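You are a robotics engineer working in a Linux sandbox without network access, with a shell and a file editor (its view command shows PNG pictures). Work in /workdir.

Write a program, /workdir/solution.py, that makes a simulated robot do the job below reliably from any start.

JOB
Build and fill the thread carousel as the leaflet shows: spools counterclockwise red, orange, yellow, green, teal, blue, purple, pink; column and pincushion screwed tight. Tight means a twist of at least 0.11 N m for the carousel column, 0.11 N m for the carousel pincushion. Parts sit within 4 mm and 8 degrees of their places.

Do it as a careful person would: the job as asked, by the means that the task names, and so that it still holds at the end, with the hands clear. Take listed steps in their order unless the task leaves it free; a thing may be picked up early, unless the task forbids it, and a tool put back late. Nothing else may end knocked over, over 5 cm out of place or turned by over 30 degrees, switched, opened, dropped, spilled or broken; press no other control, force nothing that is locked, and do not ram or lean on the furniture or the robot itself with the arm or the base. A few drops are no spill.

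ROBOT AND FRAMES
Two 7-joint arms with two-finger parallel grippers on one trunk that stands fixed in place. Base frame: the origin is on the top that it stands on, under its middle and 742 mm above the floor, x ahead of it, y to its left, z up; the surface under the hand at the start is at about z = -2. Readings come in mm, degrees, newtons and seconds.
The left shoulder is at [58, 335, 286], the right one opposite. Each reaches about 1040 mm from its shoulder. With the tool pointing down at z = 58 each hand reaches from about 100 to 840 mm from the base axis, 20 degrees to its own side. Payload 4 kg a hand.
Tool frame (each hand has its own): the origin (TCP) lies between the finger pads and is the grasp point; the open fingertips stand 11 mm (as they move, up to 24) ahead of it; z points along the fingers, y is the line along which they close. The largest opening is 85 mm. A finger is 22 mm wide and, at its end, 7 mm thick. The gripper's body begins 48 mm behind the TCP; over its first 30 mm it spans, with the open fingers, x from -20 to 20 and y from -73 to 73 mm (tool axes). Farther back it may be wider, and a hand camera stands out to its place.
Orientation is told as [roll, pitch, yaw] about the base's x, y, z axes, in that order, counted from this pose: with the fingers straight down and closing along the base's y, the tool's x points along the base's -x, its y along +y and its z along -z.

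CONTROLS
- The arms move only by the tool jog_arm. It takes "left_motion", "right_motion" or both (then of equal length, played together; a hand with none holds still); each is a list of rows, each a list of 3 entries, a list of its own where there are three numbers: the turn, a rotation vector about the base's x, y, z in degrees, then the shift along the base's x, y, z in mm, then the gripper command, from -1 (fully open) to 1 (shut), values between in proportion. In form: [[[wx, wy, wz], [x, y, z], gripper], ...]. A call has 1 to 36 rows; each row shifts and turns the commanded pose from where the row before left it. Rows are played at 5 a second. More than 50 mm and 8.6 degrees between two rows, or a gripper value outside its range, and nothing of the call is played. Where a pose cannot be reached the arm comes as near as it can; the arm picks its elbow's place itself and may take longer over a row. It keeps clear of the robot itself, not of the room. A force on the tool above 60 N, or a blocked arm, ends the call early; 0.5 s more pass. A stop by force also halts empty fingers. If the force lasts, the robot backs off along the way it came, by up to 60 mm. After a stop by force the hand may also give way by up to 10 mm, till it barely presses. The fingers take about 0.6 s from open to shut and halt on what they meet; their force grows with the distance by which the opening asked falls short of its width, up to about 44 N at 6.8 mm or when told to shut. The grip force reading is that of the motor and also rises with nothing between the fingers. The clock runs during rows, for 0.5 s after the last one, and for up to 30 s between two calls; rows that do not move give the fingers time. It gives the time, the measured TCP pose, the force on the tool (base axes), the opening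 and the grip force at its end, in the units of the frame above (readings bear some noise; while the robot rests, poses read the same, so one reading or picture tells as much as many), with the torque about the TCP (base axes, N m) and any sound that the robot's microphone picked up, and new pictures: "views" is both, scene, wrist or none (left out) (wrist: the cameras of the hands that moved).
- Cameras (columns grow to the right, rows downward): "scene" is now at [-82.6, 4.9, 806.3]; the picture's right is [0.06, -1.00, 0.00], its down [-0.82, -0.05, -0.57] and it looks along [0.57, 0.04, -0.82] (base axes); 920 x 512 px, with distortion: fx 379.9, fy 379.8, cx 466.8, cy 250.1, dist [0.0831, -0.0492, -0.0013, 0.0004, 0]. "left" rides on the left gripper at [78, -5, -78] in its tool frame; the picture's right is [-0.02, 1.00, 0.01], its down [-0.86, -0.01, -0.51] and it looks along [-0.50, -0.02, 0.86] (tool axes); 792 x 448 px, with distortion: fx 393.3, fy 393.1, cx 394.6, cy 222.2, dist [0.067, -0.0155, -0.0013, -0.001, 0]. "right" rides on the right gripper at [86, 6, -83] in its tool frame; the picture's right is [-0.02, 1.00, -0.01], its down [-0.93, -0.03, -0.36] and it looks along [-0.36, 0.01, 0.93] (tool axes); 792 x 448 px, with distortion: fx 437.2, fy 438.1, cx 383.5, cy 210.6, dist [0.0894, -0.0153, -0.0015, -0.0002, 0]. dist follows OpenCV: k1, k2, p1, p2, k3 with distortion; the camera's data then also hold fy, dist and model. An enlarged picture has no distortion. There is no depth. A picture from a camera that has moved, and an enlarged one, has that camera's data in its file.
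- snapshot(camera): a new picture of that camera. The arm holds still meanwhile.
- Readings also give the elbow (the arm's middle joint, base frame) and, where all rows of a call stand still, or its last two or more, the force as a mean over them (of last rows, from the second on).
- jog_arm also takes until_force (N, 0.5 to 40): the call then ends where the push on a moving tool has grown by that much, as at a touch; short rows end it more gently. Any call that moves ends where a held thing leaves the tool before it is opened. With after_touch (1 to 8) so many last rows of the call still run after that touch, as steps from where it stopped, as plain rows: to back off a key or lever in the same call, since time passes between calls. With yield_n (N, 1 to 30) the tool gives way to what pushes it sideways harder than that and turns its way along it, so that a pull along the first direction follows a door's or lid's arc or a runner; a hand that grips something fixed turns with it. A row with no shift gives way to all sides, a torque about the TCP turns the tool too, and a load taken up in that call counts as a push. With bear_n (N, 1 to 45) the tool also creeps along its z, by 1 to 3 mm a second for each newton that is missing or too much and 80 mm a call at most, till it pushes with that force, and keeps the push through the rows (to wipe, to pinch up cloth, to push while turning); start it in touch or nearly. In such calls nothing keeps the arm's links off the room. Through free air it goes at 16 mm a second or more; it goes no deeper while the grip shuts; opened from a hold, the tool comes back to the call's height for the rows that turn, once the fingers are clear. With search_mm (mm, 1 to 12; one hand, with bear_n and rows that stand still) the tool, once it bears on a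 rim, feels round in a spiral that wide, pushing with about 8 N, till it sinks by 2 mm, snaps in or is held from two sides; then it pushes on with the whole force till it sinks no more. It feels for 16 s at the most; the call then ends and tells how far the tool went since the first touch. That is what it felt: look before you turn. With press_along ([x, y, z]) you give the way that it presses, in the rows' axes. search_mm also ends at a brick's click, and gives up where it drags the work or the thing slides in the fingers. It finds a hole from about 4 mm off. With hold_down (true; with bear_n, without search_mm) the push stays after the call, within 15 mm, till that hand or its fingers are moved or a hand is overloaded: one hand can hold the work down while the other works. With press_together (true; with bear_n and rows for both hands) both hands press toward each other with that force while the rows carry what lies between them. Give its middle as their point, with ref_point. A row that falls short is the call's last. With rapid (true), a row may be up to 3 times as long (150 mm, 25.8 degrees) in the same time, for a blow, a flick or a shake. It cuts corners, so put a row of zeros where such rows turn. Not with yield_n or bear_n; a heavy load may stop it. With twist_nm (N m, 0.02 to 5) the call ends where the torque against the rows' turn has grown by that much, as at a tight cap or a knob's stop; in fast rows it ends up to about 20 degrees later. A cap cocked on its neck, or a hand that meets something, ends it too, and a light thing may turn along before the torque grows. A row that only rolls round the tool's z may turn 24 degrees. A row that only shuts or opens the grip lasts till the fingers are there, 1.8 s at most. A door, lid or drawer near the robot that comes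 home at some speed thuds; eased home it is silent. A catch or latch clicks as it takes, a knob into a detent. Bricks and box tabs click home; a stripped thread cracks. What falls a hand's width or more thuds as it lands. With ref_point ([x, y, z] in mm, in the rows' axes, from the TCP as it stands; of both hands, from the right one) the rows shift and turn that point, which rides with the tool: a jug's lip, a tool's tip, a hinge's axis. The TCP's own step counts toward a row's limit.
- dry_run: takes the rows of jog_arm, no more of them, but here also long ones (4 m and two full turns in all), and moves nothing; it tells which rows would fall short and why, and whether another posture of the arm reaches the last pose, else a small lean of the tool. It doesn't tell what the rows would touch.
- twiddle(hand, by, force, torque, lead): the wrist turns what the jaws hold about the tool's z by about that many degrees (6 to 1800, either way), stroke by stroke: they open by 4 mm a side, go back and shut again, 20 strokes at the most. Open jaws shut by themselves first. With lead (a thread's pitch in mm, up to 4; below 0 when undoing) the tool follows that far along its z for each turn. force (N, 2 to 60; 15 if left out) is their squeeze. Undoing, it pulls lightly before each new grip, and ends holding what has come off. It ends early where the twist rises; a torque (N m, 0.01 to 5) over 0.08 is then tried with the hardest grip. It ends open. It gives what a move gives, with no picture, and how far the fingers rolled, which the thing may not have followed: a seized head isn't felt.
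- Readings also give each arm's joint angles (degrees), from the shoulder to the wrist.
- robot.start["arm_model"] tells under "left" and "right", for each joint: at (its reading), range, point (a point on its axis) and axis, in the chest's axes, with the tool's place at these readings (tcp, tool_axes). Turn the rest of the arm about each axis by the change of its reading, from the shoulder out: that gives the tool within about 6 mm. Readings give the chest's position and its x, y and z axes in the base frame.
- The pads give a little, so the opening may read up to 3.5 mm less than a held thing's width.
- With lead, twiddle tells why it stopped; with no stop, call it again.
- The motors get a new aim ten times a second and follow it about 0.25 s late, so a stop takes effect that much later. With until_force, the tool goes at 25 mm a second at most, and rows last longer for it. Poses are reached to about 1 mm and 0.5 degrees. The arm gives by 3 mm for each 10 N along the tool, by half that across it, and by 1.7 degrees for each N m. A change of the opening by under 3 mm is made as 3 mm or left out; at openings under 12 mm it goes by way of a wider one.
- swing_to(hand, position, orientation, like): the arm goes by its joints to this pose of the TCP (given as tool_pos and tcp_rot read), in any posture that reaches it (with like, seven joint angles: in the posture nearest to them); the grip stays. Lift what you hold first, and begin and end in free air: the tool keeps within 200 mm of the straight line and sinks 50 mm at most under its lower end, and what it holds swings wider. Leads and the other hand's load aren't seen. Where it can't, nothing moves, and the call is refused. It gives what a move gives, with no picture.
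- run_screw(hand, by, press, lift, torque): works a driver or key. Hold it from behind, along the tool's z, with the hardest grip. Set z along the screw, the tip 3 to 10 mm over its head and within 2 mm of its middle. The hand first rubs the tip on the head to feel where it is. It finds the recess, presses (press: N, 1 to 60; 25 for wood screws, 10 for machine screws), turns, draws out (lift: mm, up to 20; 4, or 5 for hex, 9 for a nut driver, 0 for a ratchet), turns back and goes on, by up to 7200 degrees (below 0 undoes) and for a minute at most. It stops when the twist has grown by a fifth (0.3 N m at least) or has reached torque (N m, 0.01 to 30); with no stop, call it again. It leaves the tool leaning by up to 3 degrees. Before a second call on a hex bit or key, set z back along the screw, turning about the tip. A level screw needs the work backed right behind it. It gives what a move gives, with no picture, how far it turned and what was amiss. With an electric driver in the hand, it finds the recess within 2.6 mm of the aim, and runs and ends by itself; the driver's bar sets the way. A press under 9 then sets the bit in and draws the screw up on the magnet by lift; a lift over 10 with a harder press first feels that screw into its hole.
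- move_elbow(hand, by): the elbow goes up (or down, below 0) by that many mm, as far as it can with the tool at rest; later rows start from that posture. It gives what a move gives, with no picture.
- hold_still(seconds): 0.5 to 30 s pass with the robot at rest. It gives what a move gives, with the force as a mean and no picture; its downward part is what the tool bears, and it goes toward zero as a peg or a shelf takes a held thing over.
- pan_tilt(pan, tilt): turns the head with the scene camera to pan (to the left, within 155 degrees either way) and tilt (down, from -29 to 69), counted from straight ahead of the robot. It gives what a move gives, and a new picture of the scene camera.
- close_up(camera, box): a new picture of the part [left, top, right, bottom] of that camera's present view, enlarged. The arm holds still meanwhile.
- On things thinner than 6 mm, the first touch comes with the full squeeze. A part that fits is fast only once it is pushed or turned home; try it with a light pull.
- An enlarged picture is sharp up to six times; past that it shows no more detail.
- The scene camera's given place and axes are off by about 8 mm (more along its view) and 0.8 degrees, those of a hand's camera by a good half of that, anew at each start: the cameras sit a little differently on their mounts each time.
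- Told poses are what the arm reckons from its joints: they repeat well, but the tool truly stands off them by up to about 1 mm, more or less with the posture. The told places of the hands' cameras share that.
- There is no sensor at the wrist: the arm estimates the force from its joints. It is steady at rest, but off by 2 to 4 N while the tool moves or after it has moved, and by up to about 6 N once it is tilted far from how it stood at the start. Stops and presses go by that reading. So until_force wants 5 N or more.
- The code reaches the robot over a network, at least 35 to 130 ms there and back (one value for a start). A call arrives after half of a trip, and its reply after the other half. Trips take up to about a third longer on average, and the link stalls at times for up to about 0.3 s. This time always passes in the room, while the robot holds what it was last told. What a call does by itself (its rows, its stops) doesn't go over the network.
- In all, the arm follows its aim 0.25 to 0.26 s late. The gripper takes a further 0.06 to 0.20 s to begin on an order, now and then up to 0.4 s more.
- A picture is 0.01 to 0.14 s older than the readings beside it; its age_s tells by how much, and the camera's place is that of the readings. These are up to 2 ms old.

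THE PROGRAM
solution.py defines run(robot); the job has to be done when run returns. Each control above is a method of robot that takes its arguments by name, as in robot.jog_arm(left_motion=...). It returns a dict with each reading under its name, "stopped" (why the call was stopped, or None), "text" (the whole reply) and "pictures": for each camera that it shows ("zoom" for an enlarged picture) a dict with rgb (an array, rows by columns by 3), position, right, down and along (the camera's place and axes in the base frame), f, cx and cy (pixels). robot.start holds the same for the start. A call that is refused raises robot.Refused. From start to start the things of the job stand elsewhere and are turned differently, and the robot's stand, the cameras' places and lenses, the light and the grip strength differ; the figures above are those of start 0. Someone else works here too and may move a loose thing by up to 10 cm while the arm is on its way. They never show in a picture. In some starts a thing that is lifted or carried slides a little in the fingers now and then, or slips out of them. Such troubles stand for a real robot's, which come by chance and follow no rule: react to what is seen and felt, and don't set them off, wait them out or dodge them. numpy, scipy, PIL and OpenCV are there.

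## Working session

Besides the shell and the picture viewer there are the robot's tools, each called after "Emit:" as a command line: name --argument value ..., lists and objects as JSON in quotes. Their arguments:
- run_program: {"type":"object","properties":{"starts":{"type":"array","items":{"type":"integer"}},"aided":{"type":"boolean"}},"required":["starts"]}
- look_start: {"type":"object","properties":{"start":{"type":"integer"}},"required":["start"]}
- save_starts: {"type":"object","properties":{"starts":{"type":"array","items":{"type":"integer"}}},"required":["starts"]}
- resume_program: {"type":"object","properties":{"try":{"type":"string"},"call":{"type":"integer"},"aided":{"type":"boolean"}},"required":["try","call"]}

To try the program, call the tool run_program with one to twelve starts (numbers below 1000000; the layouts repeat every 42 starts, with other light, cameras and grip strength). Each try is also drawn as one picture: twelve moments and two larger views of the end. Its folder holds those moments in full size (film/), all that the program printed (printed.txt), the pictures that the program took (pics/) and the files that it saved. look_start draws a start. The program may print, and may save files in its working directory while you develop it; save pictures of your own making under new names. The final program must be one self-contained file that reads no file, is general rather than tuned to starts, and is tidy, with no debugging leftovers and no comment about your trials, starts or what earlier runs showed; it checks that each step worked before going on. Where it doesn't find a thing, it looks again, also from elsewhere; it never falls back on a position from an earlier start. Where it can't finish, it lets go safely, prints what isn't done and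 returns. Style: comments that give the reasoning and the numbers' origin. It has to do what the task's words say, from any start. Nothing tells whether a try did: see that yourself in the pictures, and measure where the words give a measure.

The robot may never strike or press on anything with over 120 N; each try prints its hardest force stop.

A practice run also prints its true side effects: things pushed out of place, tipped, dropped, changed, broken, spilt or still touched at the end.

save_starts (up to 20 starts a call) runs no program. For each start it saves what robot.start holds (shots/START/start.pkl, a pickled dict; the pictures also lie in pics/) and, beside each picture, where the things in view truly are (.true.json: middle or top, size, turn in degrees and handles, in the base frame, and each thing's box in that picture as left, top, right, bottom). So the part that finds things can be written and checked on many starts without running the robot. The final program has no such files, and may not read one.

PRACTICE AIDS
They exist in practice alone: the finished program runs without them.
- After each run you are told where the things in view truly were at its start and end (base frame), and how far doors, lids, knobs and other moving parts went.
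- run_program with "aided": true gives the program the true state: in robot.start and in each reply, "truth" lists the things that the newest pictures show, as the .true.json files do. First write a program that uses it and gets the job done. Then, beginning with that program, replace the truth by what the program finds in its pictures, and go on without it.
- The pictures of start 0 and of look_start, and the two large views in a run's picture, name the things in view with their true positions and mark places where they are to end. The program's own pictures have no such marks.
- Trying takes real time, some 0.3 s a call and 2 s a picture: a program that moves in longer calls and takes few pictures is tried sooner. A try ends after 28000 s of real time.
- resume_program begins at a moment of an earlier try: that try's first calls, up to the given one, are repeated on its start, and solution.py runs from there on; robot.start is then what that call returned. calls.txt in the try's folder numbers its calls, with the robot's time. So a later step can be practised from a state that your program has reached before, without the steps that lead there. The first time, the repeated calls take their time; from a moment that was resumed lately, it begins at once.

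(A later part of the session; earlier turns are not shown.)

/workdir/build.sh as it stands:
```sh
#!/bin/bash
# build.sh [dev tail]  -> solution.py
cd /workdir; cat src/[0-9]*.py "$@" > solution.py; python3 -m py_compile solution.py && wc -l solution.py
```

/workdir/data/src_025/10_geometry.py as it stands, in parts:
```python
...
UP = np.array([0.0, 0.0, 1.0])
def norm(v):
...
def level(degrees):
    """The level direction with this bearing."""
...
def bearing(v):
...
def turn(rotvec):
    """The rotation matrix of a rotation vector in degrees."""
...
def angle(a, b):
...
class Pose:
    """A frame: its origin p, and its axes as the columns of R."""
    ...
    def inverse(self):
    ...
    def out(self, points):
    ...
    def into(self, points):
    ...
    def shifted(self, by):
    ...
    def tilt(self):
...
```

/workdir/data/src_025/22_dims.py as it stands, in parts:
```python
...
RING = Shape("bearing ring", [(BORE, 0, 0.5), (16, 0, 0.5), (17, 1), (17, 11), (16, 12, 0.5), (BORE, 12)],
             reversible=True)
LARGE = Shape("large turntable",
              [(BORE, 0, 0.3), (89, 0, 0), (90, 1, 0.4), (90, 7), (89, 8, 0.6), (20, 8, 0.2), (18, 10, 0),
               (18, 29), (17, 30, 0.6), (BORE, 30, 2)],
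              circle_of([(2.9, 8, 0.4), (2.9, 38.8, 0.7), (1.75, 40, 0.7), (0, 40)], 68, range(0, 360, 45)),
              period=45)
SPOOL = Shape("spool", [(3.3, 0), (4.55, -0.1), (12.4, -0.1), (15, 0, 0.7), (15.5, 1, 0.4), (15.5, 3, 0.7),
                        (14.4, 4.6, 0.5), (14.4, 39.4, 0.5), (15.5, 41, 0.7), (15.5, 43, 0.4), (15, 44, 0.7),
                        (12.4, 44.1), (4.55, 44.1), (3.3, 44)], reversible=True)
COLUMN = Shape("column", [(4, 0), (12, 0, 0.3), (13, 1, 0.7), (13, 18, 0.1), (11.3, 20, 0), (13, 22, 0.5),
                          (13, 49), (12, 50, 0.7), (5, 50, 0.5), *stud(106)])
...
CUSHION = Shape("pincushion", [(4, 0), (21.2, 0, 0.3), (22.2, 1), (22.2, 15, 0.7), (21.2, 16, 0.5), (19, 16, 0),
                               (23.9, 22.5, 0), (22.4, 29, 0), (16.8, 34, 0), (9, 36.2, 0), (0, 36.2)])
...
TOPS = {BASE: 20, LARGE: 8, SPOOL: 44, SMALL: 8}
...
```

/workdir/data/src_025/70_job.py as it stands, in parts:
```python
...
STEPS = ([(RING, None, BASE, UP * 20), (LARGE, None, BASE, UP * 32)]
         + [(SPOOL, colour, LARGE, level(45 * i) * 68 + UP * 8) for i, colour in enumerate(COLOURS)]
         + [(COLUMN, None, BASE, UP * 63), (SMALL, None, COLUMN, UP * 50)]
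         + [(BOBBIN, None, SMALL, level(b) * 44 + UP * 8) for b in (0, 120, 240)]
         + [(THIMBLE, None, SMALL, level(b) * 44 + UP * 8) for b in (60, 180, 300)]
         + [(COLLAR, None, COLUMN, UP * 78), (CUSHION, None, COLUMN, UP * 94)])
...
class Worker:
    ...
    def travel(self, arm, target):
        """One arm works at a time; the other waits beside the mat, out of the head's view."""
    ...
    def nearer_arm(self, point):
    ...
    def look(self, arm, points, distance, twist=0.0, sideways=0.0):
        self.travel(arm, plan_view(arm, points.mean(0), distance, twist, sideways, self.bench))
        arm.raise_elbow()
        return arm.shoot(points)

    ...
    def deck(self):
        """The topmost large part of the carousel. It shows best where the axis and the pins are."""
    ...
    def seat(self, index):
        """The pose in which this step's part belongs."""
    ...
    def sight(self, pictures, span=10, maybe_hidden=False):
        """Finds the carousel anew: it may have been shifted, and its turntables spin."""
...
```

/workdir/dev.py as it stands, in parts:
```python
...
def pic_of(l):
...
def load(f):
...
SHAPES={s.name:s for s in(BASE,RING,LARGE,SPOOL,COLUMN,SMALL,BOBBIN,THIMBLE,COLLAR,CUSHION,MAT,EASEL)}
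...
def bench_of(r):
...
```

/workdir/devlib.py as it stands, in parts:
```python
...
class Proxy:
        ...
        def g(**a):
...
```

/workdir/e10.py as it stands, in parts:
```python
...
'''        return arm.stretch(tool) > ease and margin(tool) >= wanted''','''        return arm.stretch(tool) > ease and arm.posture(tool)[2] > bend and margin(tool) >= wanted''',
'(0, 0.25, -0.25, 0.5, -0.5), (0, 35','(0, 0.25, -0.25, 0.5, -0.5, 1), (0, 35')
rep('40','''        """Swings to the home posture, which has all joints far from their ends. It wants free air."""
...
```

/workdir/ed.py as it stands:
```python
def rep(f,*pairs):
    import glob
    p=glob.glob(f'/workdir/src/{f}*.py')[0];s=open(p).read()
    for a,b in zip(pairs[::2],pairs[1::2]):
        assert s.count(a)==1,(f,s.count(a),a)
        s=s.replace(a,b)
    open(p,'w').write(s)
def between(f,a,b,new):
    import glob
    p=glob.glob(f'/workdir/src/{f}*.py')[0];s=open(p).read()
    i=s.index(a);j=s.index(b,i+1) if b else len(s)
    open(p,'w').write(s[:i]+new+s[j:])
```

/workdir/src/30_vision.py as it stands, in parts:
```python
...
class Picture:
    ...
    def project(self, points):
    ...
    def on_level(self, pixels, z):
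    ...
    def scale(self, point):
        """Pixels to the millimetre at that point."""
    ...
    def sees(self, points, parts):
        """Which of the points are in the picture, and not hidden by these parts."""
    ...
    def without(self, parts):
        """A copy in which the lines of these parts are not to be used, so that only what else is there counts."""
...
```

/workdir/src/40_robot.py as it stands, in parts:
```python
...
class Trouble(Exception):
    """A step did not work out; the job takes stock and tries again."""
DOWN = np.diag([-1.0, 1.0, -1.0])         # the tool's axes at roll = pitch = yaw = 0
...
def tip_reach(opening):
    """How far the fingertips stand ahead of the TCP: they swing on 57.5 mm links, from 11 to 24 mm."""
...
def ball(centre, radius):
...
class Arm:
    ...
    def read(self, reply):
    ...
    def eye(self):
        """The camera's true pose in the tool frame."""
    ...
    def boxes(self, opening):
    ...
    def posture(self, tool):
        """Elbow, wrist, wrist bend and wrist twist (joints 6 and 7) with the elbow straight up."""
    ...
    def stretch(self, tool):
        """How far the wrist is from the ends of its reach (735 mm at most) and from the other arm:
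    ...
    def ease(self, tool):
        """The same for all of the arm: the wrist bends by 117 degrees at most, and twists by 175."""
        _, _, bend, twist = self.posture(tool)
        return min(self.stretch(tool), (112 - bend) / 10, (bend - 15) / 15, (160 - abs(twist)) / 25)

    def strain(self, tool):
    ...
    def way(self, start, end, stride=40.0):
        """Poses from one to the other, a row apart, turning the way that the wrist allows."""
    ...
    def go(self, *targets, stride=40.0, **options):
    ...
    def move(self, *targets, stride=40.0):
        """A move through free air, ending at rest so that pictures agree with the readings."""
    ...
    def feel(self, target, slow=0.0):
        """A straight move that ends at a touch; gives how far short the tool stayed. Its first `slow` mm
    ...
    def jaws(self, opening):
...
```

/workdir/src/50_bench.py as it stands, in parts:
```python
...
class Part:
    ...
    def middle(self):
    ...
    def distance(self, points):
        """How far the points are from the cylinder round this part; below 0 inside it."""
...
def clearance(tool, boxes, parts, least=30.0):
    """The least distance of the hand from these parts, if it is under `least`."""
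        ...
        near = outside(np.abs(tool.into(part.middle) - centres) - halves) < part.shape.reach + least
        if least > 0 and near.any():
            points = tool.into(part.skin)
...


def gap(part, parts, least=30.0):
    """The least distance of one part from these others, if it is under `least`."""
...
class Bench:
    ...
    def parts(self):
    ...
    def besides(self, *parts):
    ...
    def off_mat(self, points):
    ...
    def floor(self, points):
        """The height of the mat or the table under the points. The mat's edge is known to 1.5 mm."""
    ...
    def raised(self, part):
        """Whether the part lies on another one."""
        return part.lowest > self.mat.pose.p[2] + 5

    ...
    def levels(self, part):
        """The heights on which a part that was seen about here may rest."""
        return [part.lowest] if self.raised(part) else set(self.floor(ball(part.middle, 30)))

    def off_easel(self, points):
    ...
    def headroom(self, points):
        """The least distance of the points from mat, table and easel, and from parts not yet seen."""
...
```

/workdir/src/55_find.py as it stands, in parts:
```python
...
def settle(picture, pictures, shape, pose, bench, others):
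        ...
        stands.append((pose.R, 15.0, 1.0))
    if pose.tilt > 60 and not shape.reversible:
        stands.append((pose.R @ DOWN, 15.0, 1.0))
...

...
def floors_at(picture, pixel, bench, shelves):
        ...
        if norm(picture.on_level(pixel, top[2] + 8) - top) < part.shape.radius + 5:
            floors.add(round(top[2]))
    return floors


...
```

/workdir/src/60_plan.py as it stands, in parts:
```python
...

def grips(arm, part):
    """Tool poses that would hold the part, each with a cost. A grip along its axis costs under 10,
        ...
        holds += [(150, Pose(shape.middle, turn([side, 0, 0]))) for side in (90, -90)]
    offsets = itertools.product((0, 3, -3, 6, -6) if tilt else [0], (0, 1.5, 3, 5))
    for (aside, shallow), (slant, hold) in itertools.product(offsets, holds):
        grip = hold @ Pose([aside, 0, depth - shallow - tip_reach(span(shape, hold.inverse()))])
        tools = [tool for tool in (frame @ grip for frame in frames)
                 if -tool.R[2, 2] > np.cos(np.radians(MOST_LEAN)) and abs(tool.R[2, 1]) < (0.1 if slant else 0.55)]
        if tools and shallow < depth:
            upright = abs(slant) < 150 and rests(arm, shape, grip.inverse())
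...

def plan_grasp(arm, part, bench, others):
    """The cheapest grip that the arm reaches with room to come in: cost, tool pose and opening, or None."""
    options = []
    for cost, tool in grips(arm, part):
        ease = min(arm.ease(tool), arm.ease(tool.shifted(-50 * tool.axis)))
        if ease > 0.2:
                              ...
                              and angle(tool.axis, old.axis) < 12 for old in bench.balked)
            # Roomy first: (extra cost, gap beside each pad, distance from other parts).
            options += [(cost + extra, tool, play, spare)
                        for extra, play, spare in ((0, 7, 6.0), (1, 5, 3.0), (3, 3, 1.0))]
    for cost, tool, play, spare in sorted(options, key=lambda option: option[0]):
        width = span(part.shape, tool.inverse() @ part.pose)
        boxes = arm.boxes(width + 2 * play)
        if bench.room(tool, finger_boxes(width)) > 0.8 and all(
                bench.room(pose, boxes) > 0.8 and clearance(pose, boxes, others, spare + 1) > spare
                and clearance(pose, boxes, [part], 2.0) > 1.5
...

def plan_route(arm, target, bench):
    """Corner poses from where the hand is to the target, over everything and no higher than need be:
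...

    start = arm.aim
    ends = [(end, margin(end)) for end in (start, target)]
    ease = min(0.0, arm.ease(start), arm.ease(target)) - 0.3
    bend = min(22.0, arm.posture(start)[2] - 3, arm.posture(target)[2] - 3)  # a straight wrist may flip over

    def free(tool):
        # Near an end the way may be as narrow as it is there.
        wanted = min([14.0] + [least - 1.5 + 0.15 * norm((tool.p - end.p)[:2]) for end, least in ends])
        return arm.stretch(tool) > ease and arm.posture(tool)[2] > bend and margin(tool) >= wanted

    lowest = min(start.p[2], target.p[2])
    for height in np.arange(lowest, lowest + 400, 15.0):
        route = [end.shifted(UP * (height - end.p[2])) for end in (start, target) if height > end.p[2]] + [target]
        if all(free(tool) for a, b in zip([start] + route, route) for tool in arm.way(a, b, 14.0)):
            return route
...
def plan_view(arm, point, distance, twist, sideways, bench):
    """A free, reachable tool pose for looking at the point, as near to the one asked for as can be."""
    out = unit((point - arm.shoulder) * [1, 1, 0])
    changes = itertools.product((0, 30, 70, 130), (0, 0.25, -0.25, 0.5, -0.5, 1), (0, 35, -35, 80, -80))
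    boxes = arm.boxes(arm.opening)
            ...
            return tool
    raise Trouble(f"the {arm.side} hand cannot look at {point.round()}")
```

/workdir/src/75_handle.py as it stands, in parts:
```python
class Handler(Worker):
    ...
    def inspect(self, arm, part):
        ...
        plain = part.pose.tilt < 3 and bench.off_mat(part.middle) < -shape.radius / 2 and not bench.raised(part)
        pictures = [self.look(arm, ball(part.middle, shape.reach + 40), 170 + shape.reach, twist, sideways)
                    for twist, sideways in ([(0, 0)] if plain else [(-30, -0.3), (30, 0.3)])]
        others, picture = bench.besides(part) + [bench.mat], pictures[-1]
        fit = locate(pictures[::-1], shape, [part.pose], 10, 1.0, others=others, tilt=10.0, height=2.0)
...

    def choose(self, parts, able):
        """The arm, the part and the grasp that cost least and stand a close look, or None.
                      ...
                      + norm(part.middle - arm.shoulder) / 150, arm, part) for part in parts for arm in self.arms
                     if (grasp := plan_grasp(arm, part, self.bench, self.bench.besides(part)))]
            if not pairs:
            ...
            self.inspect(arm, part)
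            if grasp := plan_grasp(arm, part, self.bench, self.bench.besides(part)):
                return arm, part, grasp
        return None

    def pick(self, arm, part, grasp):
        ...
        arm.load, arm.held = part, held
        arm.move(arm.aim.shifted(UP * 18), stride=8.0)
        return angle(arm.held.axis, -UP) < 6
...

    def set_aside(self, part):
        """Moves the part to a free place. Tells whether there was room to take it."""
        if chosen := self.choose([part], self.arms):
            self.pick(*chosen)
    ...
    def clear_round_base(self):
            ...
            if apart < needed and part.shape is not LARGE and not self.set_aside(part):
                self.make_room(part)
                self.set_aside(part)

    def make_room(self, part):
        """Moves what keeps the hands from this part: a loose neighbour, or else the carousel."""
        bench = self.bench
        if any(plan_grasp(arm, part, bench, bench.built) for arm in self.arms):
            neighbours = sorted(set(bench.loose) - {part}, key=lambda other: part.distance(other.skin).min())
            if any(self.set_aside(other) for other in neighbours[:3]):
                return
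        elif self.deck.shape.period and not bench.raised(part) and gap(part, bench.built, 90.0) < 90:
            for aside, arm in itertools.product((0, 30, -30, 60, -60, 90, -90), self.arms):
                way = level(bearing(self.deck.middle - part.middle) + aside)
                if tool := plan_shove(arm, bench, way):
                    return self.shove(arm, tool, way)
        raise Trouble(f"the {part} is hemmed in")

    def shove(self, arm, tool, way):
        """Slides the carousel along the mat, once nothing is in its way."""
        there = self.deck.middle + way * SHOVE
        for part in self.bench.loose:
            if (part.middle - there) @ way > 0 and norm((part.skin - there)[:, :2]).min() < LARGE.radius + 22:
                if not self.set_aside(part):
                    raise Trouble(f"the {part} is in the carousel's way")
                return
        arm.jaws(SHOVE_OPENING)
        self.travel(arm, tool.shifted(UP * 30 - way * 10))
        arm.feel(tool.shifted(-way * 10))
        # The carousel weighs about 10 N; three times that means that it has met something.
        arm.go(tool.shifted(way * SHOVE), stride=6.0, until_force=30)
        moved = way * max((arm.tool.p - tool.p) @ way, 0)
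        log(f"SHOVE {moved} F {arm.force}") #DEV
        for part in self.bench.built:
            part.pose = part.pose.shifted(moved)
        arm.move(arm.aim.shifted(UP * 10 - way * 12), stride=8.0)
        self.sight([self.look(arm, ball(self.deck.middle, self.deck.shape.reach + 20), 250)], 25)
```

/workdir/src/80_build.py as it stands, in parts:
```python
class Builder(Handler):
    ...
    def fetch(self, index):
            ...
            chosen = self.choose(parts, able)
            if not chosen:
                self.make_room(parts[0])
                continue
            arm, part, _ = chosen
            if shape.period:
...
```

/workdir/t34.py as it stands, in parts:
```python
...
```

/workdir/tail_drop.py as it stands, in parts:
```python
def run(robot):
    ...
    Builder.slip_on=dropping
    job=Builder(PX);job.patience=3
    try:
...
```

```bash
cd /workdir && export OMP_NUM_THREADS=1 OPENBLAS_NUM_THREADS=1; cat > t39.py <<'E'
exec(open('dev.py').read())
r=pickle.load(open('data/surveys/028_start53_357.pkl','rb'));b=bench_of(r);P=[pic_of(l) for l in r['pics'][1:15]]
pt=np.array([478,16,80.]);known=b.parts;sh=[p for p in known if p.shape in TOPS]
V=[p.without(known) for p in P]
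best=None
for i,v in enumerate(V):
    for s,_,px in busy_spots(v,b,set(known)-set(sh)):
        d=norm(px-v.project(pt))/v.scale(pt)
        if d<30:
            for fl in floors_at(v,px,b,sh):
                f=identify(v,px,fl,V,[SPOOL],b,known+[b.mat]);p=Part(SPOOL,f.pose)
                print(i,round(d),fl,'%.2f %.2f'%(f.score,evidence(f)),p.middle,round(f.pose.tilt),round(p.lowest),round(gap(p,known),1))
                if best is None or evidence(f)>evidence(best): best=f
p=Part(SPOOL,best.pose);print([(str(o),round(gap(p,[o]),1)) for o in b.built])
pickle.dump((best.pose.p,best.pose.R),open('data/sp53.pkl','wb'))
E
timeout 500 python3 t39.py
```

```text
2 11 1.3 0.46 -0.98 [515.27  19.22  27.48] 23 1 -13.5
2 11 42 0.33 0.47 [484.95  16.01  71.03] 23 45 -8.0
2 11 22 0.59 0.88 [508.03  11.29  49.17] 35 22 -13.7
2 21 1.3 0.40 -1.19 [516.14  13.35  24.82] 15 0 -14.9
2 21 42 0.33 0.47 [484.94  16.01  71.03] 23 45 -8.0
2 21 22 0.41 -0.25 [499.87  14.19  44.33] 13 20 -12.9
3 11 1.3 0.44 -0.92 [515.36  18.93  27.41] 22 1 -13.8
3 11 42 0.33 0.48 [484.91  16.    71.07] 23 45 -8.0
3 11 22 0.57 0.80 [508.36  13.34  49.89] 37 23 -12.7
3 22 1.3 0.44 -0.87 [515.31  18.71  27.51] 22 1 -13.9
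3 22 42 0.33 0.47 [484.91  16.    71.08] 23 45 -8.0
3 22 22 0.54 0.66 [509.21  13.16  49.79] 38 23 -12.3
8 22 1.3 0.47 -0.71 [448.49   5.95  23.47] 0 1 -14.5
8 22 42 0.22 -0.08 [472.35  13.72  70.04] 22 44 -5.8
8 22 22 0.45 -0.61 [462.55  12.01  48.88] 17 23 -12.8
8 8 1.3 0.48 -0.70 [448.48   5.96  23.47] 0 1 -14.5
8 8 42 0.22 -0.07 [472.4   13.67  70.32] 21 44 -5.7
8 8 22 0.45 -0.55 [462.58  11.97  48.89] 17 23 -12.8
8 20 1.3 0.34 -1.97 [458.83  18.98  27.62] 40 1 -14.4
8 20 42 0.19 -0.28 [474.52  14.41  69.3 ] 27 43 -5.1
8 20 22 0.45 -0.59 [462.59  11.92  48.85] 17 23 -12.7
8 24 1.3 0.00 -850.78 [432.63 -19.26  23.45] 0 1 -11.5
8 24 42 0.22 -0.08 [472.37  13.7   70.15] 22 44 -5.8
8 24 86 0.10 -0.64 [491.53  20.82 112.95] 33 86 17.1
8 19 1.3 0.48 -0.70 [448.48   5.94  23.47] 0 1 -14.5
8 19 42 0.22 -0.08 [472.37  13.72  70.12] 22 44 -5.8
8 19 22 0.43 -0.62 [462.14  14.27  48.66] 20 23 -13.3
12 19 1.3 0.04 -2.73 [425.15  46.53  23.47] 0 1 -11.7
12 19 42 0.07 -0.85 [464.27  20.19  64.31] 0 42 -1.7
12 19 22 0.36 -2.90 [445.08  33.77  48.36] 25 22 -14.4
12 10 1.3 0.03 -1.28 [414.3   41.53  23.46] 0 1 -11.0
12 10 42 0.07 -0.86 [464.23  20.16  64.3 ] 0 42 -1.7
12 16 1.3 0.00 -850.78 [413.11  58.94  23.46] 0 1 -8.7
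12 16 42 0.09 -0.78 [468.9   20.37  68.72] 17 43 -3.5
13 19 1.3 0.35 -1.94 [512.37 -43.29  27.59] 25 1 -14.0
13 19 42 0.20 -0.21 [483.43   9.01  70.4 ] 26 44 -4.0
13 19 22 0.18 -0.65 [498.91 -20.62  47.73] 31 21 -13.1
13 13 1.3 0.41 -2.77 [520.93 -39.98  27.38] 42 1 -12.4
13 13 42 0.20 -0.22 [483.42   9.03  70.42] 26 44 -4.0
13 13 22 0.06 -1.95 [498.84 -19.15  48.49] 24 22 -13.4
13 4 1.3 0.30 -2.10 [512.76 -17.52  27.25] 47 1 -14.4
13 4 42 0.20 -0.22 [483.43   9.    70.4 ] 26 44 -4.0
13 4 22 0.19 -0.62 [498.84 -20.78  47.63] 31 21 -12.9
[('base', np.float64(0.3)), ('bearing ring', np.float64(-3.1)), ('large turntable', np.float64(-13.7)), ('red spool', 30.0), ('orange spool', 30.0), ('yellow spool', 30.0), ('green spool', 30.0), ('teal spool', np.float64(18.5))]
```

```bash
cd /workdir && export OMP_NUM_THREADS=1 OPENBLAS_NUM_THREADS=1; python3 - <<'E'
from ed import *
rep('50','''        """The heights on which a part that was seen about here may rest."""
        return [part.lowest] if self.raised(part)''','''        """The heights on which a part that was seen about here may rest. On the carousel, hub and pins may prop it up."""
        return part.lowest + np.arange(0, 22, 7) if self.raised(part)''')
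rep('55','''            floors.add(round(top[2]))
    return floors
''','''            floors.add(round(top[2]))
    return [floor for floor in floors if picture.sees(ball(picture.on_level(pixel, floor + 8), 8), shelves).any()]
''')
E
timeout 500 python3 t39.py
cat > t40.py <<'E'
# best achievable clearance for hemmed-in parts
__name__='x';exec(open('t34.py').read())
rng=np.random.default_rng(0)
cases=[]
for run in ('028_start43','028_start46','028_start56','028_start57','028_start53','025_start42','025_start53'):
    F=sorted(glob.glob(f'runs/{run}/state_*.pkl'),key=lambda f:int(f.split('_')[-1][:-4]));j=st(F[-1]);b=j.bench
    if run=='028_start53': part=Part(SPOOL,Pose(*pickle.load(open('data/sp53.pkl','rb'))))
    elif run=='025_start53':
        r=pickle.load(open('data/surveys/025_start53_272.pkl','rb'));P=best_views([pic_of(l) for l in r['pics'][1:15]],np.array([493,75,75.]))
        part=Part(SPOOL,identify(P[0],P[0].project(np.array([493,75,75.])),44,P,[SPOOL],b,b.built).pose)
    else: part=[p for p in b.loose if b.raised(p)][0]
    b.orient(part);cases.append((run,F[-1],part.shape.name,part.pose.p,part.pose.R))
pickle.dump(cases,open('data/hem.pkl','wb'))
for run,f,name,p,R in cases:
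    j=st(f);b=j.bench;part=Part(SHAPES[name],Pose(p,R));a=j.arms[0];res=[]
    print(run,name,(part.middle-b.built[0].pose.p),'r',norm((part.middle-b.built[0].pose.p)[:2]).round(),'tilt',part.pose.tilt.round())
    for ends in (0,1):
        w=part.shape.height if ends else HOLDS[part.shape][0];boxes=a.boxes(w+3)
        def tool(x):
            h=turn([90*np.sign(x[1]),0,0]) if ends else turn([0,x[1],0])@DOWN
            return part.pose@Pose(part.shape.middle,turn(UP*x[0])@h)@Pose([np.clip(x[2],-7,7),0,np.clip(x[3],1,8)-tip_reach(w)])
        def val(x):
            t=tool(x)
            return -20 if -t.R[2,2]<.2 else min(clearance(t.shifted(-k*t.axis),boxes,[o],6.) for k in (0,15) for o in b.built)
        X=np.c_[rng.uniform(0,360,250),rng.uniform(-150,150,250),rng.uniform(-7,7,250),rng.uniform(1,3,250)]
        X=sorted(X,key=val)[-3:]
        for x in X:
            v=val(x)
            for k in range(80):
                y=x+rng.normal(size=4)*[8,8,2,1];u=val(y)
                if u>v:x,v=y,u
            t=tool(x);res.append((round(v,1),ends,x,round(angle(t.axis,-UP)),round(t.R[2,1],2)))
    for r in sorted(res,key=lambda r:-r[0])[:3]: print('   ',*r)
E
timeout 570 python3 t40.py
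```

```text
2 11 42 0.62 2.01 [478.12  15.69  80.17] 24 54 -0.2
2 21 42 0.62 2.01 [478.12  15.69  80.18] 24 54 -0.2
3 11 42 0.62 2.01 [478.11  15.69  80.18] 24 54 -0.2
3 22 42 0.62 2.01 [478.1   15.71  80.22] 24 54 -0.2
8 22 42 0.63 2.10 [477.38  16.01  81.02] 24 55 0.1
8 8 42 0.64 2.11 [477.39  16.03  81.09] 24 55 0.3
8 20 42 0.64 2.11 [477.39  16.03  81.09] 24 55 0.3
8 24 86 0.10 -0.64 [491.53  20.82 112.95] 33 86 17.1
8 19 42 0.63 2.10 [477.38  16.01  81.02] 24 55 0.1
12 19 42 0.63 2.10 [477.39  16.03  81.09] 24 55 0.3
12 10 42 0.63 2.10 [477.38  16.04  81.1 ] 24 55 0.1
12 16 42 0.64 2.11 [477.39  16.01  81.01] 24 55 0.3
13 19 42 0.62 2.01 [478.1   15.7   80.23] 24 54 -0.2
13 13 42 0.62 2.00 [478.1   15.71  80.23] 24 54 -0.2
13 4 42 0.62 2.01 [478.08  15.71  80.22] 24 54 -0.2
[('base', np.float64(8.2)), ('bearing ring', np.float64(28.5)), ('large turntable', np.float64(0.7)), ('red spool', 30.0), ('orange spool', 30.0), ('yellow spool', 30.0), ('green spool', np.float64(14.8)), ('teal spool', np.float64(0.3))]
028_start43 bobbin [ 27.33 -11.75 126.99] r 30.0 tilt 0.0
    0.1 0 [294.07   0.13  -6.96   5.52] 0 0.0
    0.0 0 [114.46  -1.37  11.77   1.24] 2 -0.0
    -0.4 0 [295.25  -4.32  -7.17   2.51] 4 0.0
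028_start46 bobbin [ 34.98 -13.93 127.12] r 38.0 tilt 0.0
    0.4 0 [209.15  -8.68   1.5   -2.88] 9 -0.0
    -0.2 0 [31.87 12.42 -1.92 -1.17] 12 0.0
    -0.7 0 [ 97.17 -11.41   2.97   1.16] 12 0.0
028_start56 spool [39.21 24.03 55.46] r 46.0 tilt 90.0
    -1.1 1 [107.61 -62.06   7.16   3.12] 3 0.0
    -1.2 1 [107.89 -17.34   8.46   2.53] 3 0.0
    -1.3 1 [ 106.67 -122.47    9.75    4.17] 4 0.0
028_start57 thimble [-32.07   5.34 130.98] r 33.0 tilt 88.0
    -0.6 0 [125.67 104.15   7.14   0.8 ] 39 -0.58
    -0.8 0 [125.85  72.36 -12.64  -0.41] 39 -0.59
    -1.0 0 [123.45 142.63  15.87  -0.2 ] 61 -0.55
028_start53 spool [-29.53 -19.54  79.3 ] r 35.0 tilt 24.0
    6.0 0 [197.58 -32.4    9.15   2.66] 9 -0.03
    6.0 0 [18.34  9.41 -4.54  1.93] 15 0.03
    6.0 0 [205.21 -59.6    4.74   2.15] 36 0.02
025_start42 bobbin [-41.83 -70.67  47.27] r 82.0 tilt 0.0
    2.8 0 [ 50.94 -24.1   12.96  -0.97] 24 -0.0
    2.1 0 [231.46  76.97  13.43  -1.26] 77 0.0
    1.8 0 [233.1   77.56   9.21  -0.43] 78 0.0
025_start53 spool [-14.23  38.94  73.48] r 41.0 tilt 31.0
    3.9 0 [105.78 -65.45   8.06   0.09] 35 0.13
    2.7 0 [287.79  84.4   -5.1    0.36] 54 -0.14
    -0.3 0 [168.54  16.74  -3.87  -0.16] 39 0.51
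```

```bash
cd /workdir && export OMP_NUM_THREADS=1 OPENBLAS_NUM_THREADS=1; python3 - <<'E'
from ed import *
rep('60','def grips(arm, part):','def grips(arm, part, raised):','in grips(arm, part):','in grips(arm, part, bench.raised(part)):',
'(0, 3, -3, 6, -6) if tilt else [0]','(0, 3, -3, 6, -6) if tilt or raised else [0]',
'''        tools = [tool for tool in (frame @ grip for frame in frames)
                 if -tool.R[2, 2] > np.cos(np.radians(MOST_LEAN)) and abs(tool.R[2, 1]) < (0.1 if slant else 0.55)]
''','''        tools = [tool for tool in (frame @ grip for frame in frames) if -tool.R[2, 2] > np.cos(np.radians(MOST_LEAN))
                 and abs(tool.R[2, 1]) < (0.1 if slant and not raised else 0.6)]
''',
'''    options = []
    for cost, tool in grips''','''    # Roomy first: (extra cost, gap beside each pad, distance from other parts).
    # Between a turntable's pins the fingers may brush by, as their boxes are up to 2 mm too thick.
    margins = [(0, 7, 6.0), (1, 5, 3.0), (3, 3, 1.0)] + [(25, 2, 0.0), (50, 1.7, -2.0)] * bench.raised(part)
    options = []
    for cost, tool in grips''',
'''            # Roomy first: (extra cost, gap beside each pad, distance from other parts).
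            options += [(cost + extra, tool, play, spare)
                        for extra, play, spare in ((0, 7, 6.0), (1, 5, 3.0), (3, 3, 1.0))]
''','''            options += [(cost + extra, tool, play, spare) for extra, play, spare in margins]
''',
'clearance(pose, boxes, others, spare + 1) > spare','clearance(pose, boxes, others, abs(spare) + 1) > spare',
'''    bend = min(22.0, arm.posture(start)[2] - 3, arm.posture(target)[2] - 3)  # a straight wrist may flip over
''','',
'def free(tool):','def free(tool, bend):',
'''    for height in np.arange(lowest, lowest + 400, 15.0):
''','''    # A wrist that comes nearly straight may flip over, so ways that keep it bent come first.
    bent = min(22.0, arm.posture(start)[2] - 3, arm.posture(target)[2] - 3)
    for bend, height in itertools.product((bent, 0), np.arange(lowest, lowest + 400, 15.0)):
''','if all(free(tool) for','if all(free(tool, bend) for')
rep('50','        if least > 0 and near.any():','        if least > -3 and near.any():','return part.lowest > self.mat.pose.p[2] + 5','return bool(part.lowest > self.mat.pose.p[2] + 5)')
E
cat > t41.py <<'E'
__name__='x';exec(open('t34.py').read())
for run,f,name,p,R in pickle.load(open('data/hem.pkl','rb')):
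    j=st(f);b=j.bench;part=Part(SHAPES[name],Pose(p,R));t=time.time()
    print(run,name,[(g:=plan_grasp(a,part,b,b.built)) and (round(g[0]),round(angle(g[1].axis,-UP)),g[2],g[1].into(part.middle),round(clearance(g[1],a.boxes(g[2]),b.built),1)) for a in j.arms],round(time.time()-t),flush=True)
E
timeout 570 python3 t41.py; grep -A40 "DROP 19" runs/028_start50/log.txt | grep -v -E "sight|checkp|seated" | cut -c1-170 | head -20
```

```text
028_start43 bobbin [(52, 0, 24.4, array([-6. ,  0. , 20.8]), np.float64(-1.0)), (52, 0, 24.4, array([ 6. , -0. , 20.8]), np.float64(-1.0))] 51
028_start46 bobbin [(40, 10, 25, array([-6. ,  0. , 23.8]), np.float64(0.2)), (40, 10, 25, array([-6. ,  0. , 23.8]), np.float64(0.2))] 41
028_start56 spool [(88, 0, np.float64(47.5), array([ 6.  ,  0.  , 14.13]), np.float64(-1.4)), (88, 0, np.float64(47.5), array([-6.  , -0.  , 14.13]), np.float64(-1.4))] 27
028_start57 thimble [(73, 40, 22.4, array([ 6.  , -0.  , 23.37]), np.float64(-1.9)), (86, 30, 22.4, array([ 6.  ,  0.  , 23.37]), np.float64(-1.7))] 23
028_start53 spool [(4, 24, 41, array([-6.  , -0.  , 17.61]), np.float64(4.6)), (10, 24, 37, array([-6.  ,  0.  , 22.61]), np.float64(1.2))] 3
025_start42 bobbin [(20, 20, 27, array([-6. , -0. , 23.8]), np.float64(1.1)), (42, 10, 25, array([ 6. ,  0. , 23.8]), np.float64(0.3))] 50
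025_start53 spool [(46, 22, 35, array([-4.46,  0.  , 21.86]), np.float64(0.0)), (45, 22, 35, array([ 4.46, -0.  , 21.86]), np.float64(0.0))] 42
[895 1805s] DROP 19 pincushion row 9 of 14 at [-22.4  96.6 183.8]
[896 1808s]    ! jog_arm heard: thud
[896 1808s] TROUBLE the pincushion was dropped
[930 1865s] survey 1 / 1 14 pincushion [437. 140.  31.] t7 e1.1 margin 0
[934 1878s] inspect pincushion 0.64 moved [-0.2  0.1 -5.4] tilt 179
[937 1886s] pick pincushion right cost 34.7 open 60 score 0.63 moved [-0.6  0.1  0.2]
[939 1891s]    grip 46.1 at [-0.3 -0.   0.5] F [ 0.3 -2.   3.9]
[941 1893s]    gauge 0.51 foot [-6.9  0.1  5.9] change [ 0.7  0.1 -0.8] lean [   2.  -135.9]
[941 1893s] put down pincushion at [445.5 179.2  31.6] tilt 90 tool [-0.5  0.5 -0.7]
[943 1902s]    at [-0.4  0.5  0.2] F [ 1.4  0.8 -1. ] joints [ 17.5  78.3 -47.5  51.8   2.   68.3 102.8]
[950 1922s] inspect pincushion 0.51 moved [ 3.2  3.4 -1.6] tilt 90
[951 1924s] TROUBLE the left hand has no free way to [417. 211.  83.]
[981 1969s] survey 1 / 1 14 pincushion [435. 195.  31.] t89 e1.8 margin 0
[987 1991s] inspect pincushion 0.55 moved [-0.1 -0.2 -0.9] tilt 90
[988 1993s] TROUBLE the left hand has no free way to [417. 211.  83.]
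[1016 2034s] survey 1 / 1 14 pincushion [435. 195.  31.] t89 e1.8 margin 0
[1021 2054s] inspect pincushion 0.55 moved [-0.3 -0.1 -0.9] tilt 90
[1022 2057s] TROUBLE the left hand has no free way to [417. 211.  83.]
[1024 2063s] END 19 of 20
```

```bash
cd /workdir && export OMP_NUM_THREADS=1 OPENBLAS_NUM_THREADS=1; python3 - <<'E'
from ed import *
rep('55','    if pose.tilt > 60 and not shape.reversible:','    if pose.tilt > 60 and not shape.reversible or shape is CUSHION:')
E
cat > t42.py <<'E'
__name__='x';exec(open('t34.py').read())
def test(f,shape):
    j=st(f);b=j.bench;part=[p for p in b.loose if p.shape is shape][0];a=j.active
    cost,tool,op=plan_grasp(a,part,b,b.besides(part));back=tip_reach(op)-tool.into(part.skin)[:,2].min()+14;T=tool.shifted(-back*tool.axis)
    print(a.side,cost,T.p,T.axis,a.ease(T),a.posture(T)[2:],a.aim.p,a.aim.axis,a.posture(a.aim)[2:])
    try:
        r=plan_route(a,T,b);print([p.p for p in r],min(a.posture(t)[2] for x,y in zip([a.aim]+r,r) for t in a.way(x,y,14)))
    except Trouble as e:
        print(e)
        for h in range(0,200,40): print(h,a.stretch(T.shifted(UP*h)),a.posture(T.shifted(UP*h))[2])
test('runs/028_start50/state_988.pkl',CUSHION);test('runs/028_start47/state_648.pkl',COLUMN)
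E
timeout 300 python3 t42.py
```

```text
left 19.04814334787889 [417.05 211.07  82.93] [ 0.37 -0.34 -0.86] 0.4112851604736403 (np.float64(23.36811200323469), np.float64(14.204413507915179)) [446.81 216.22 136.65] [-0.1  -0.27 -0.96] (np.float64(51.12700121387405), np.float64(0.2174292359002204))
[array([417.05, 211.07,  82.93])] 17.49630625778215
right 18.290583482651982 [ 544.07 -381.3    71.02] [ 0.74 -0.03 -0.67] 0.5781341216447253 (np.float64(53.3571872839846), np.float64(0.782754071317228)) [ 590.75 -330.48  127.62] [-0.02 -0.29 -0.96] (np.float64(62.560621636637634), np.float64(5.790546936041406))
[array([ 544.07, -381.3 ,   71.02])] 8.502349801490451
```

```bash
cd /workdir && python3 - <<'E'
from ed import *
rep('40','''        """The same for all of the arm: the wrist bends by 117 degrees at most, and twists by 175."""
        _, _, bend, twist = self.posture(tool)
        return min(self.stretch(tool), (112 - bend) / 10, (bend - 15) / 15, (160 - abs(twist)) / 25)
''','''        """The same for all of the arm: the wrist bends by 117 degrees at most; it and the forearm twist by 175."""
        elbow, wrist, bend, twist = self.posture(tool)
        sideways = angle(np.cross(elbow - self.shoulder, wrist - elbow), np.cross(wrist - elbow, tool.axis))
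        return min(self.stretch(tool), (112 - bend) / 10, (bend - 15) / 15,
                   (160 - abs(twist)) / 25, (135 - sideways) / 25)
''')
E
cat t13.py; cat > t43.py <<'E'
# planning-only simulation of fetching parts lying at random places
__name__='x';exec(open('t34.py').read())
import multiprocessing as mp
def log(*a,**k): pass
def sim(seed):
    rng=np.random.default_rng(seed)
    F=sorted(glob.glob('runs/028_start*/state_*.pkl'))
    while 1:
        j=st(F[rng.integers(len(F))]);b=j.bench
        if b and b.loose and len(b.parts)==21 and not any(a.load for a in j.arms) and not STEPS[j.steps_done][0].period: break
    idx=j.steps_done;shape,col,_,_=STEPS[idx]
    part=[p for p in b.loose if (p.shape,p.colour)==(shape,col)][0]
    while 1:
        R=np.eye(3) if shape is RING or rng.random()<.2 else turn(level(rng.uniform(0,360))*90)
        spot=b.mat.pose.out([rng.uniform(-190,190),rng.uniform(-430,430),0]);spot[2]=b.floor(spot)
        part.pose=resting(shape,R).shifted(spot)
        if gap(part,b.besides(part))>0 and b.headroom(part.skin)>-.5: break
    b.orient(part);t0=time.time();note=f'{seed} {shape.name} {part.middle.round()} t{part.pose.tilt:.0f} off{b.off_mat(part.middle):.0f} ez{b.off_easel(part.middle):.0f} r{norm((part.middle-b.built[0].pose.p)[:2]):.0f}:'
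    try:
        for k in range(5):
            able=j.able(part,j.seat(idx)) or j.arms
            pairs=[(max(g[0],12*(a not in able))+norm(part.middle-a.shoulder)/150,a,g) for a in j.arms if (g:=plan_grasp(a,part,b,b.besides(part)))]
            if not pairs:
                if any(plan_grasp(a,part,b,b.built) for a in j.arms): return note+' ok-neighbour'
                if any(plan_grasp(a,part,b,[]) for a in j.arms):
                    return note+(' ok-shove' if any(plan_shove(a,b,level(bearing(j.deck.middle-part.middle)+s)) for a in j.arms for s in (0,30,-30,60,-60,90,-90)) else ' NOSHOVE')
                return note+' NOGRASP'
            _,a,(cost,tool,op)=min(pairs,key=lambda p:p[0]);note+=f' {a.side[0]}{cost:.0f}'
            a.aim=plan_view(a,part.middle,170+shape.reach,30,.3,b);a.opening=op
            back=tip_reach(op)-tool.into(part.skin)[:,2].min()+14
            def route(T):
                r=plan_route(a,T,b);m=min(a.posture(t)[2] for x,y in zip([a.aim]+r,r) for t in a.way(x,y,14))
                return f' BEND{m:.0f}' if m<12 else ''
            note+=route(tool.shifted(-back*tool.axis))
            a.load,a.held,a.aim=part,tool.inverse()@part.pose,tool.shifted(UP*18);a.opening=span(shape,a.held)
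            if angle(a.held.axis,-UP)<6 and a in able: return note+' ok'
            tool,op=plan_rest(a,b,able);note+=route(tool.shifted(UP*16));part.pose=tool@a.held;a.load=None
            if part.pose.tilt<50: part.pose=Pose([*part.middle[:2],b.mat.pose.p[2]])
        return note+' LOOP'
    except Trouble as e: return note+f' TROUBLE {e}'
import __main__
for k in ('sim',): setattr(__main__,k,globals()[k])
from collections import Counter
C=Counter()
for s in range(int(sys.argv[1]),int(sys.argv[2])):
    n=sim(s);C[n.split()[-1] if 'TROUBLE' not in n else 'T']+=1
    if not n.split()[-1].startswith('ok') or 'BEND' in n: print(n,flush=True)
print(C)
E
export OMP_NUM_THREADS=1 OPENBLAS_NUM_THREADS=1; (timeout 560 python3 t43.py 0 120 > o1.txt 2>&1 &  timeout 560 python3 t43.py 120 240 > o2.txt 2>&1; wait); cat o1.txt o2.txt
```

```text
exec(open('dev.py').read())
R=recs('019_start11')
r=[x for x in R if x['tag']=='inspect bobbin'][-1]
b=bench_of(r)
class Rb: start=pickle.load(open('shots/11/start.pkl','rb'))
arms=[Arm(Rb,'left'),Arm(Rb,'right')]
print(b.built[0].pose.p)
for p in b.loose:
    print(p,p.pose.p,norm((p.pose.p-b.built[0].pose.p)[:2]).round(),[ (g and (round(g[0],1),g[2])) for g in [plan_grasp(a,p,b,b.besides(p)) for a in arms]])
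0 thimble [273. 267.   3.] t90 off39 ez18 r267: NOGRASP
16 spool [425.  72.  23.] t90 off-87 ez139 r97: r18 TROUBLE the right hand has no free way to [521. 275.  57.]
105 spool [500. 186.  22.] t90 off-130 ez199 r106: l21 TROUBLE the left hand has no free way to [587. 254.  65.]
Counter({'ok': 111, 'ok-shove': 5, 'T': 2, 'NOGRASP': 1, 'ok-neighbour': 1})
Traceback (most recent call last):
  File "/workdir/t43.py", line 26, in <genexpr>
    return note+(' ok-shove' if any(plan_shove(a,b,level(bearing(j.deck.middle-part.middle)+s)) for a in j.arms for s in (0,30,-30,60,-60,90,-90)) else ' NOSHOVE')
                                    ~~~~~~~~~~^^^^^^^^^^^^^^^^^^^^^^^^^^^^^^^^^^^^^^^^^^^^^^^^^
  File "/workdir/src/60_plan.py", line 123, in plan_shove
    large = next(part for part in bench.built if part.shape is LARGE)
StopIteration

The above exception was the direct cause of the following exception:

Traceback (most recent call last):
  File "/workdir/t43.py", line 46, in <module>
    n=sim(s);C[n.split()[-1] if 'TROUBLE' not in n else 'T']+=1
  File "/workdir/t43.py", line 26, in sim
    return note+(' ok-shove' if any(plan_shove(a,b,level(bearing(j.deck.middle-part.middle)+s)) for a in j.arms for s in (0,30,-30,60,-60,90,-90)) else ' NOSHOVE')
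                                ~~~^^^^^^^^^^^^^^^^^^^^^^^^^^^^^^^^^^^^^^^^^^^^^^^^^^^^^^^^^^^^^^^^^^^^^^^^^^^^^^^^^^^^^^^^^^^^^^^^^^^^^^^^^^^^^^^
RuntimeError: generator raised StopIteration
```

```bash
cd /workdir && python3 - <<'E'
from ed import *
between('60','def plan_route(','    start = arm.aim\n','''def margin(arm, tool, bench):
    """The least distance of the hand and its load from all else, up to 15 mm."""
    boxes, others = arm.boxes(arm.opening), bench.besides(arm.load)
    least = clearance(tool, boxes, others, min(15.0, bench.room(tool, boxes)))
    if arm.load and least > -3:
        carried = Part(arm.load.shape, tool @ arm.held)
        least = min(bench.headroom(carried.skin), gap(carried, others, least))
    return least


def plan_lift(arm, bench):
    """Where to lift a part just taken: straight up, unless it has to be drawn out from under something."""
    def worst(end):
        way = arm.way(arm.aim, end, 10.0) + [end.shifted(UP * z) for z in (15, 30, 50)]
        return min(-1.0, *(margin(arm, tool, bench) for tool in way))
    return max((arm.aim.shifted(UP * 18 - arm.aim.axis * [out, out, 0]) for out in (0, 25, 50, 80)), key=worst)


def plan_route(arm, target, bench):
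    """Corner poses from where the hand is to the target, over everything and no higher than need be:
    what slips out of the fingers should not fall far."""
''')
rep('60','(end, margin(end))','(end, margin(arm, end, bench))','and margin(tool) >= wanted','and margin(arm, tool, bench) >= wanted')
rep('75','arm.move(arm.aim.shifted(UP * 18), stride=8.0)','arm.move(plan_lift(arm, bench), stride=8.0)')
s=open('t43.py').read()
s=s.replace("if any(plan_grasp(a,part,b,[]) for a in j.arms):","if j.deck.shape.period and any(plan_grasp(a,part,b,[]) for a in j.arms):")
s=s.replace("tool.shifted(UP*18);a.opening=span(shape,a.held)","tool;a.opening=span(shape,a.held);a.aim=plan_lift(a,b);note+=f' L{norm((a.aim.p-tool.p)[:2]):.0f}'*bool(norm((a.aim.p-tool.p)[:2])>1)").replace("or 'BEND' in n","or 'BEND' in n or ' L' in n")
open('t43.py','w').write(s)
E
export OMP_NUM_THREADS=1 OPENBLAS_NUM_THREADS=1; (timeout 570 python3 t43.py 0 200 > o1.txt 2>&1 &  timeout 570 python3 t43.py 200 400 > o2.txt 2>&1; wait); cat o1.txt o2.txt
```

```text
0 thimble [273. 267.   3.] t90 off39 ez18 r267: NOGRASP
4 spool [517.  -3.  20.] t90 off-136 ez188 r101: r36 L12 r15 r0 ok
16 spool [425.  72.  23.] t90 off-87 ez139 r97: r18 L49 l0 ok
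81 spool [559. -65.  17.] t90 off-103 ez230 r97: l36 L40 l18 r0 ok
105 spool [500. 186.  22.] t90 off-130 ez199 r106: l21 L20 l0 ok
117 spool [565. -35.  25.] t90 off-70 ez251 r89: r42 L32 r17 r0 ok
213 spool [450. -30.  25.] t90 off-106 ez152 r105: l15 L15 r1 ok
223 spool [404. 164.  20.] t90 off-74 ez142 r114: r36 L6 r17 l0 ok
229 spool [408.  71.  23.] t90 off-70 ez124 r103: r20 L40 l0 ok
255 spool [522. 143.  25.] t90 off-114 ez208 r98: l36 L16 l17 l0 ok
308 pincushion [ 487. -246.   32.] t90 off-144 ez184 r230: r23 BEND6 r0 ok
326 thimble [653.   5.   9.] t90 off18 ez318 r128: NOGRASP
```

```bash
cd /workdir && export OMP_NUM_THREADS=1 OPENBLAS_NUM_THREADS=1; cp src/60_plan.py /tmp/60.py; sed -i 's/\] \* bench.raised(part)/]/; s/in grips(arm, part, bench.raised(part))/in grips(arm, part, True)/' src/60_plan.py; (timeout 500 python3 t43.py 0 1 & timeout 500 python3 t43.py 326 327; wait); cp /tmp/60.py src/60_plan.py
```

```text
0 thimble [273. 267.   3.] t90 off39 ez18 r267: l38 r21 TROUBLE the right hand cannot look at [366. 326.  13.]
Counter({'T': 1})
Counter({'ok-shove': 1})
```

```bash
cd /workdir && python3 - <<'E'
from ed import *
rep('60','def grips(arm, part, raised):','def grips(arm, part, tight):','in grips(arm, part, bench.raised(part)):','in grips(arm, part, tight):',
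'if tilt or raised else','if tilt or tight else','if slant and not raised else','if slant and not tight else',
'''def plan_grasp(arm, part, bench, others):
    """The cheapest grip that the arm reaches with room to come in: cost, tool pose and opening, or None."""
    # Roomy first: (extra cost, gap beside each pad, distance from other parts).
    # Between a turntable's pins the fingers may brush by, as their boxes are up to 2 mm too thick.
''','''def plan_grasp(arm, part, bench, others, tight=False):
    """The cheapest grip that the arm reaches with room to come in: cost, tool pose and opening, or None."""
    # Roomy first: (extra cost, gap beside each pad, distance from other parts).
    # In a `tight` place the fingers may just brush by: their boxes are up to 2 mm too thick.
''','] * bench.raised(part)','] * tight',
'''as near to the one asked for as can be."""''','''as near to the one asked for as can be, or None."""''',
'''    raise Trouble(f"the {arm.side} hand cannot look at {point.round()}")''','''    return None''',
'(0, 0.25, -0.25, 0.5, -0.5, 1)','(0, 0.25, -0.25, 0.5, -0.5)')
rep('70','''        self.travel(arm, plan_view(arm, points.mean(0), distance, twist, sideways, self.bench))
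''','''        tool = plan_view(arm, points.mean(0), distance, twist, sideways, self.bench)
        if not tool:
            raise Trouble(f"the {arm.side} hand cannot look at {points.mean(0).round()}")
        self.travel(arm, tool)
''')
rep('75','''        pictures = [self.look(arm, ball(part.middle, shape.reach + 40), 170 + shape.reach, twist, sideways)
                    for twist, sideways in ([(0, 0)] if plain else [(-30, -0.3), (30, 0.3)])]
''','''        views = [(170 + shape.reach, 30 * side, 0.3 * side) for side in ([0] if plain else [-1, 1])]
        if not all(plan_view(arm, part.middle, *view, bench) for view in views):
            arm = self.nearer_arm(part.middle)
        pictures = [self.look(arm, ball(part.middle, shape.reach + 40), *view) for view in views]
''','def choose(self, parts, able):','def choose(self, parts, able, tight=False):',
'self.bench.besides(part)))]','self.bench.besides(part), tight))]',
'if grasp := plan_grasp(arm, part, self.bench, self.bench.besides(part)):','if grasp := plan_grasp(arm, part, self.bench, self.bench.besides(part), tight):',
'''    def set_aside(self, part):
        """Moves the part to a free place. Tells whether there was room to take it."""
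        if chosen := self.choose([part], self.arms):''','''    def set_aside(self, part, tight=False):
        """Moves the part to a free place. Tells whether there was room to take it."""
        if chosen := self.choose([part], self.arms, tight):''',
'''                self.make_room(part)
                self.set_aside(part)
''','''                self.make_room(part)
                if not self.set_aside(part, tight=True):
                    raise Trouble(f"the {part} is hemmed in")
''')
between('75','    def make_room(',None,'''    def make_room(self, part):
        """Moves what keeps the hands from this part: a loose neighbour, or else the carousel.
        Tells whether anything was moved."""
        bench = self.bench
        if any(plan_grasp(arm, part, bench, bench.built) for arm in self.arms):
            neighbours = sorted(set(bench.loose) - {part}, key=lambda other: part.distance(other.skin).min())
            return any(self.set_aside(other) for other in neighbours[:3])
        if self.deck.shape.period and not bench.raised(part) and gap(part, bench.built, 70.0) < 70:
            for aside, arm in itertools.product((0, 30, -30, 60, -60, 90, -90), self.arms):
                way = level(bearing(self.deck.middle - part.middle) + aside)
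                if tool := plan_shove(arm, bench, way):
                    return self.shove(arm, tool, way)
        return False

    def shove(self, arm, tool, way):
        """Slides the carousel along the mat, or first moves what is in its way."""
        there = self.deck.middle + way * SHOVE
        for part in self.bench.loose:
            if (part.middle - there) @ way > 0 and norm((part.skin - there)[:, :2]).min() < LARGE.radius + 22:
                return self.set_aside(part)
        arm.jaws(SHOVE_OPENING)
        self.travel(arm, tool.shifted(UP * 30 - way * 10))
        if arm.feel(tool.shifted(-way * 10)) > 2.5:
            raise Trouble("the fingers met something on the way to the carousel's rim")
        # The carousel slides at about 10 N; three times that means that it has met something.
        arm.go(tool.shifted(way * SHOVE), stride=6.0, until_force=30)
        moved = way * max((arm.tool.p - tool.p) @ way, 0)
        log(f"SHOVE {moved} F {arm.force}") #DEV
        for part in self.bench.built:
            part.pose = part.pose.shifted(moved)
        arm.move(arm.aim.shifted(UP * 10 - way * 15), stride=8.0)
        self.sight([self.look(arm, ball(self.deck.middle, self.deck.shape.reach + 20), 250)], 25)
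        return True
''')
rep('80','''            if not chosen:
                self.make_room(parts[0])
                continue
''','''            if not chosen and self.make_room(parts[0]):
                continue
            if not (chosen := chosen or self.choose(parts, able, tight=True)):
                raise Trouble(f"the {parts[0]} is hemmed in")
''')
E
sed -i 's/job.patience=3/job.patience=4/' tail_drop.py; ./build.sh devlib.py tail_drop.py; export OMP_NUM_THREADS=1 OPENBLAS_NUM_THREADS=1; timeout 570 python3 t23.py r7 '020*' '023_start[0-9]_*' '028_start4[346]*' | cut -c1-200
```

```text
2042 solution.py
020_start14_59 17 / 18 27s
023_start3_139 18 / 18 69s beari[489.  59.  33.] t0 e2.07 dt1 do99 v3
028_start44_424 15 / 15 30s colla[ 656. -192.    9.] t91 e0.52 dt99 do0 v3
bearing ring 16 [1.1  1.22 1.65 1.78]
spool 178 [1.26 1.64 2.03 2.3 ]
column 28 [1.92 1.96 2.11 2.16]
bobbin 93 [0.73 0.81 1.05 1.21]
thimble 101 [0.67 1.01 1.2  1.34]
collar 36 [0.52 0.67 0.91 1.39]
pincushion 36 [1.22 1.45 1.63 1.71]
```

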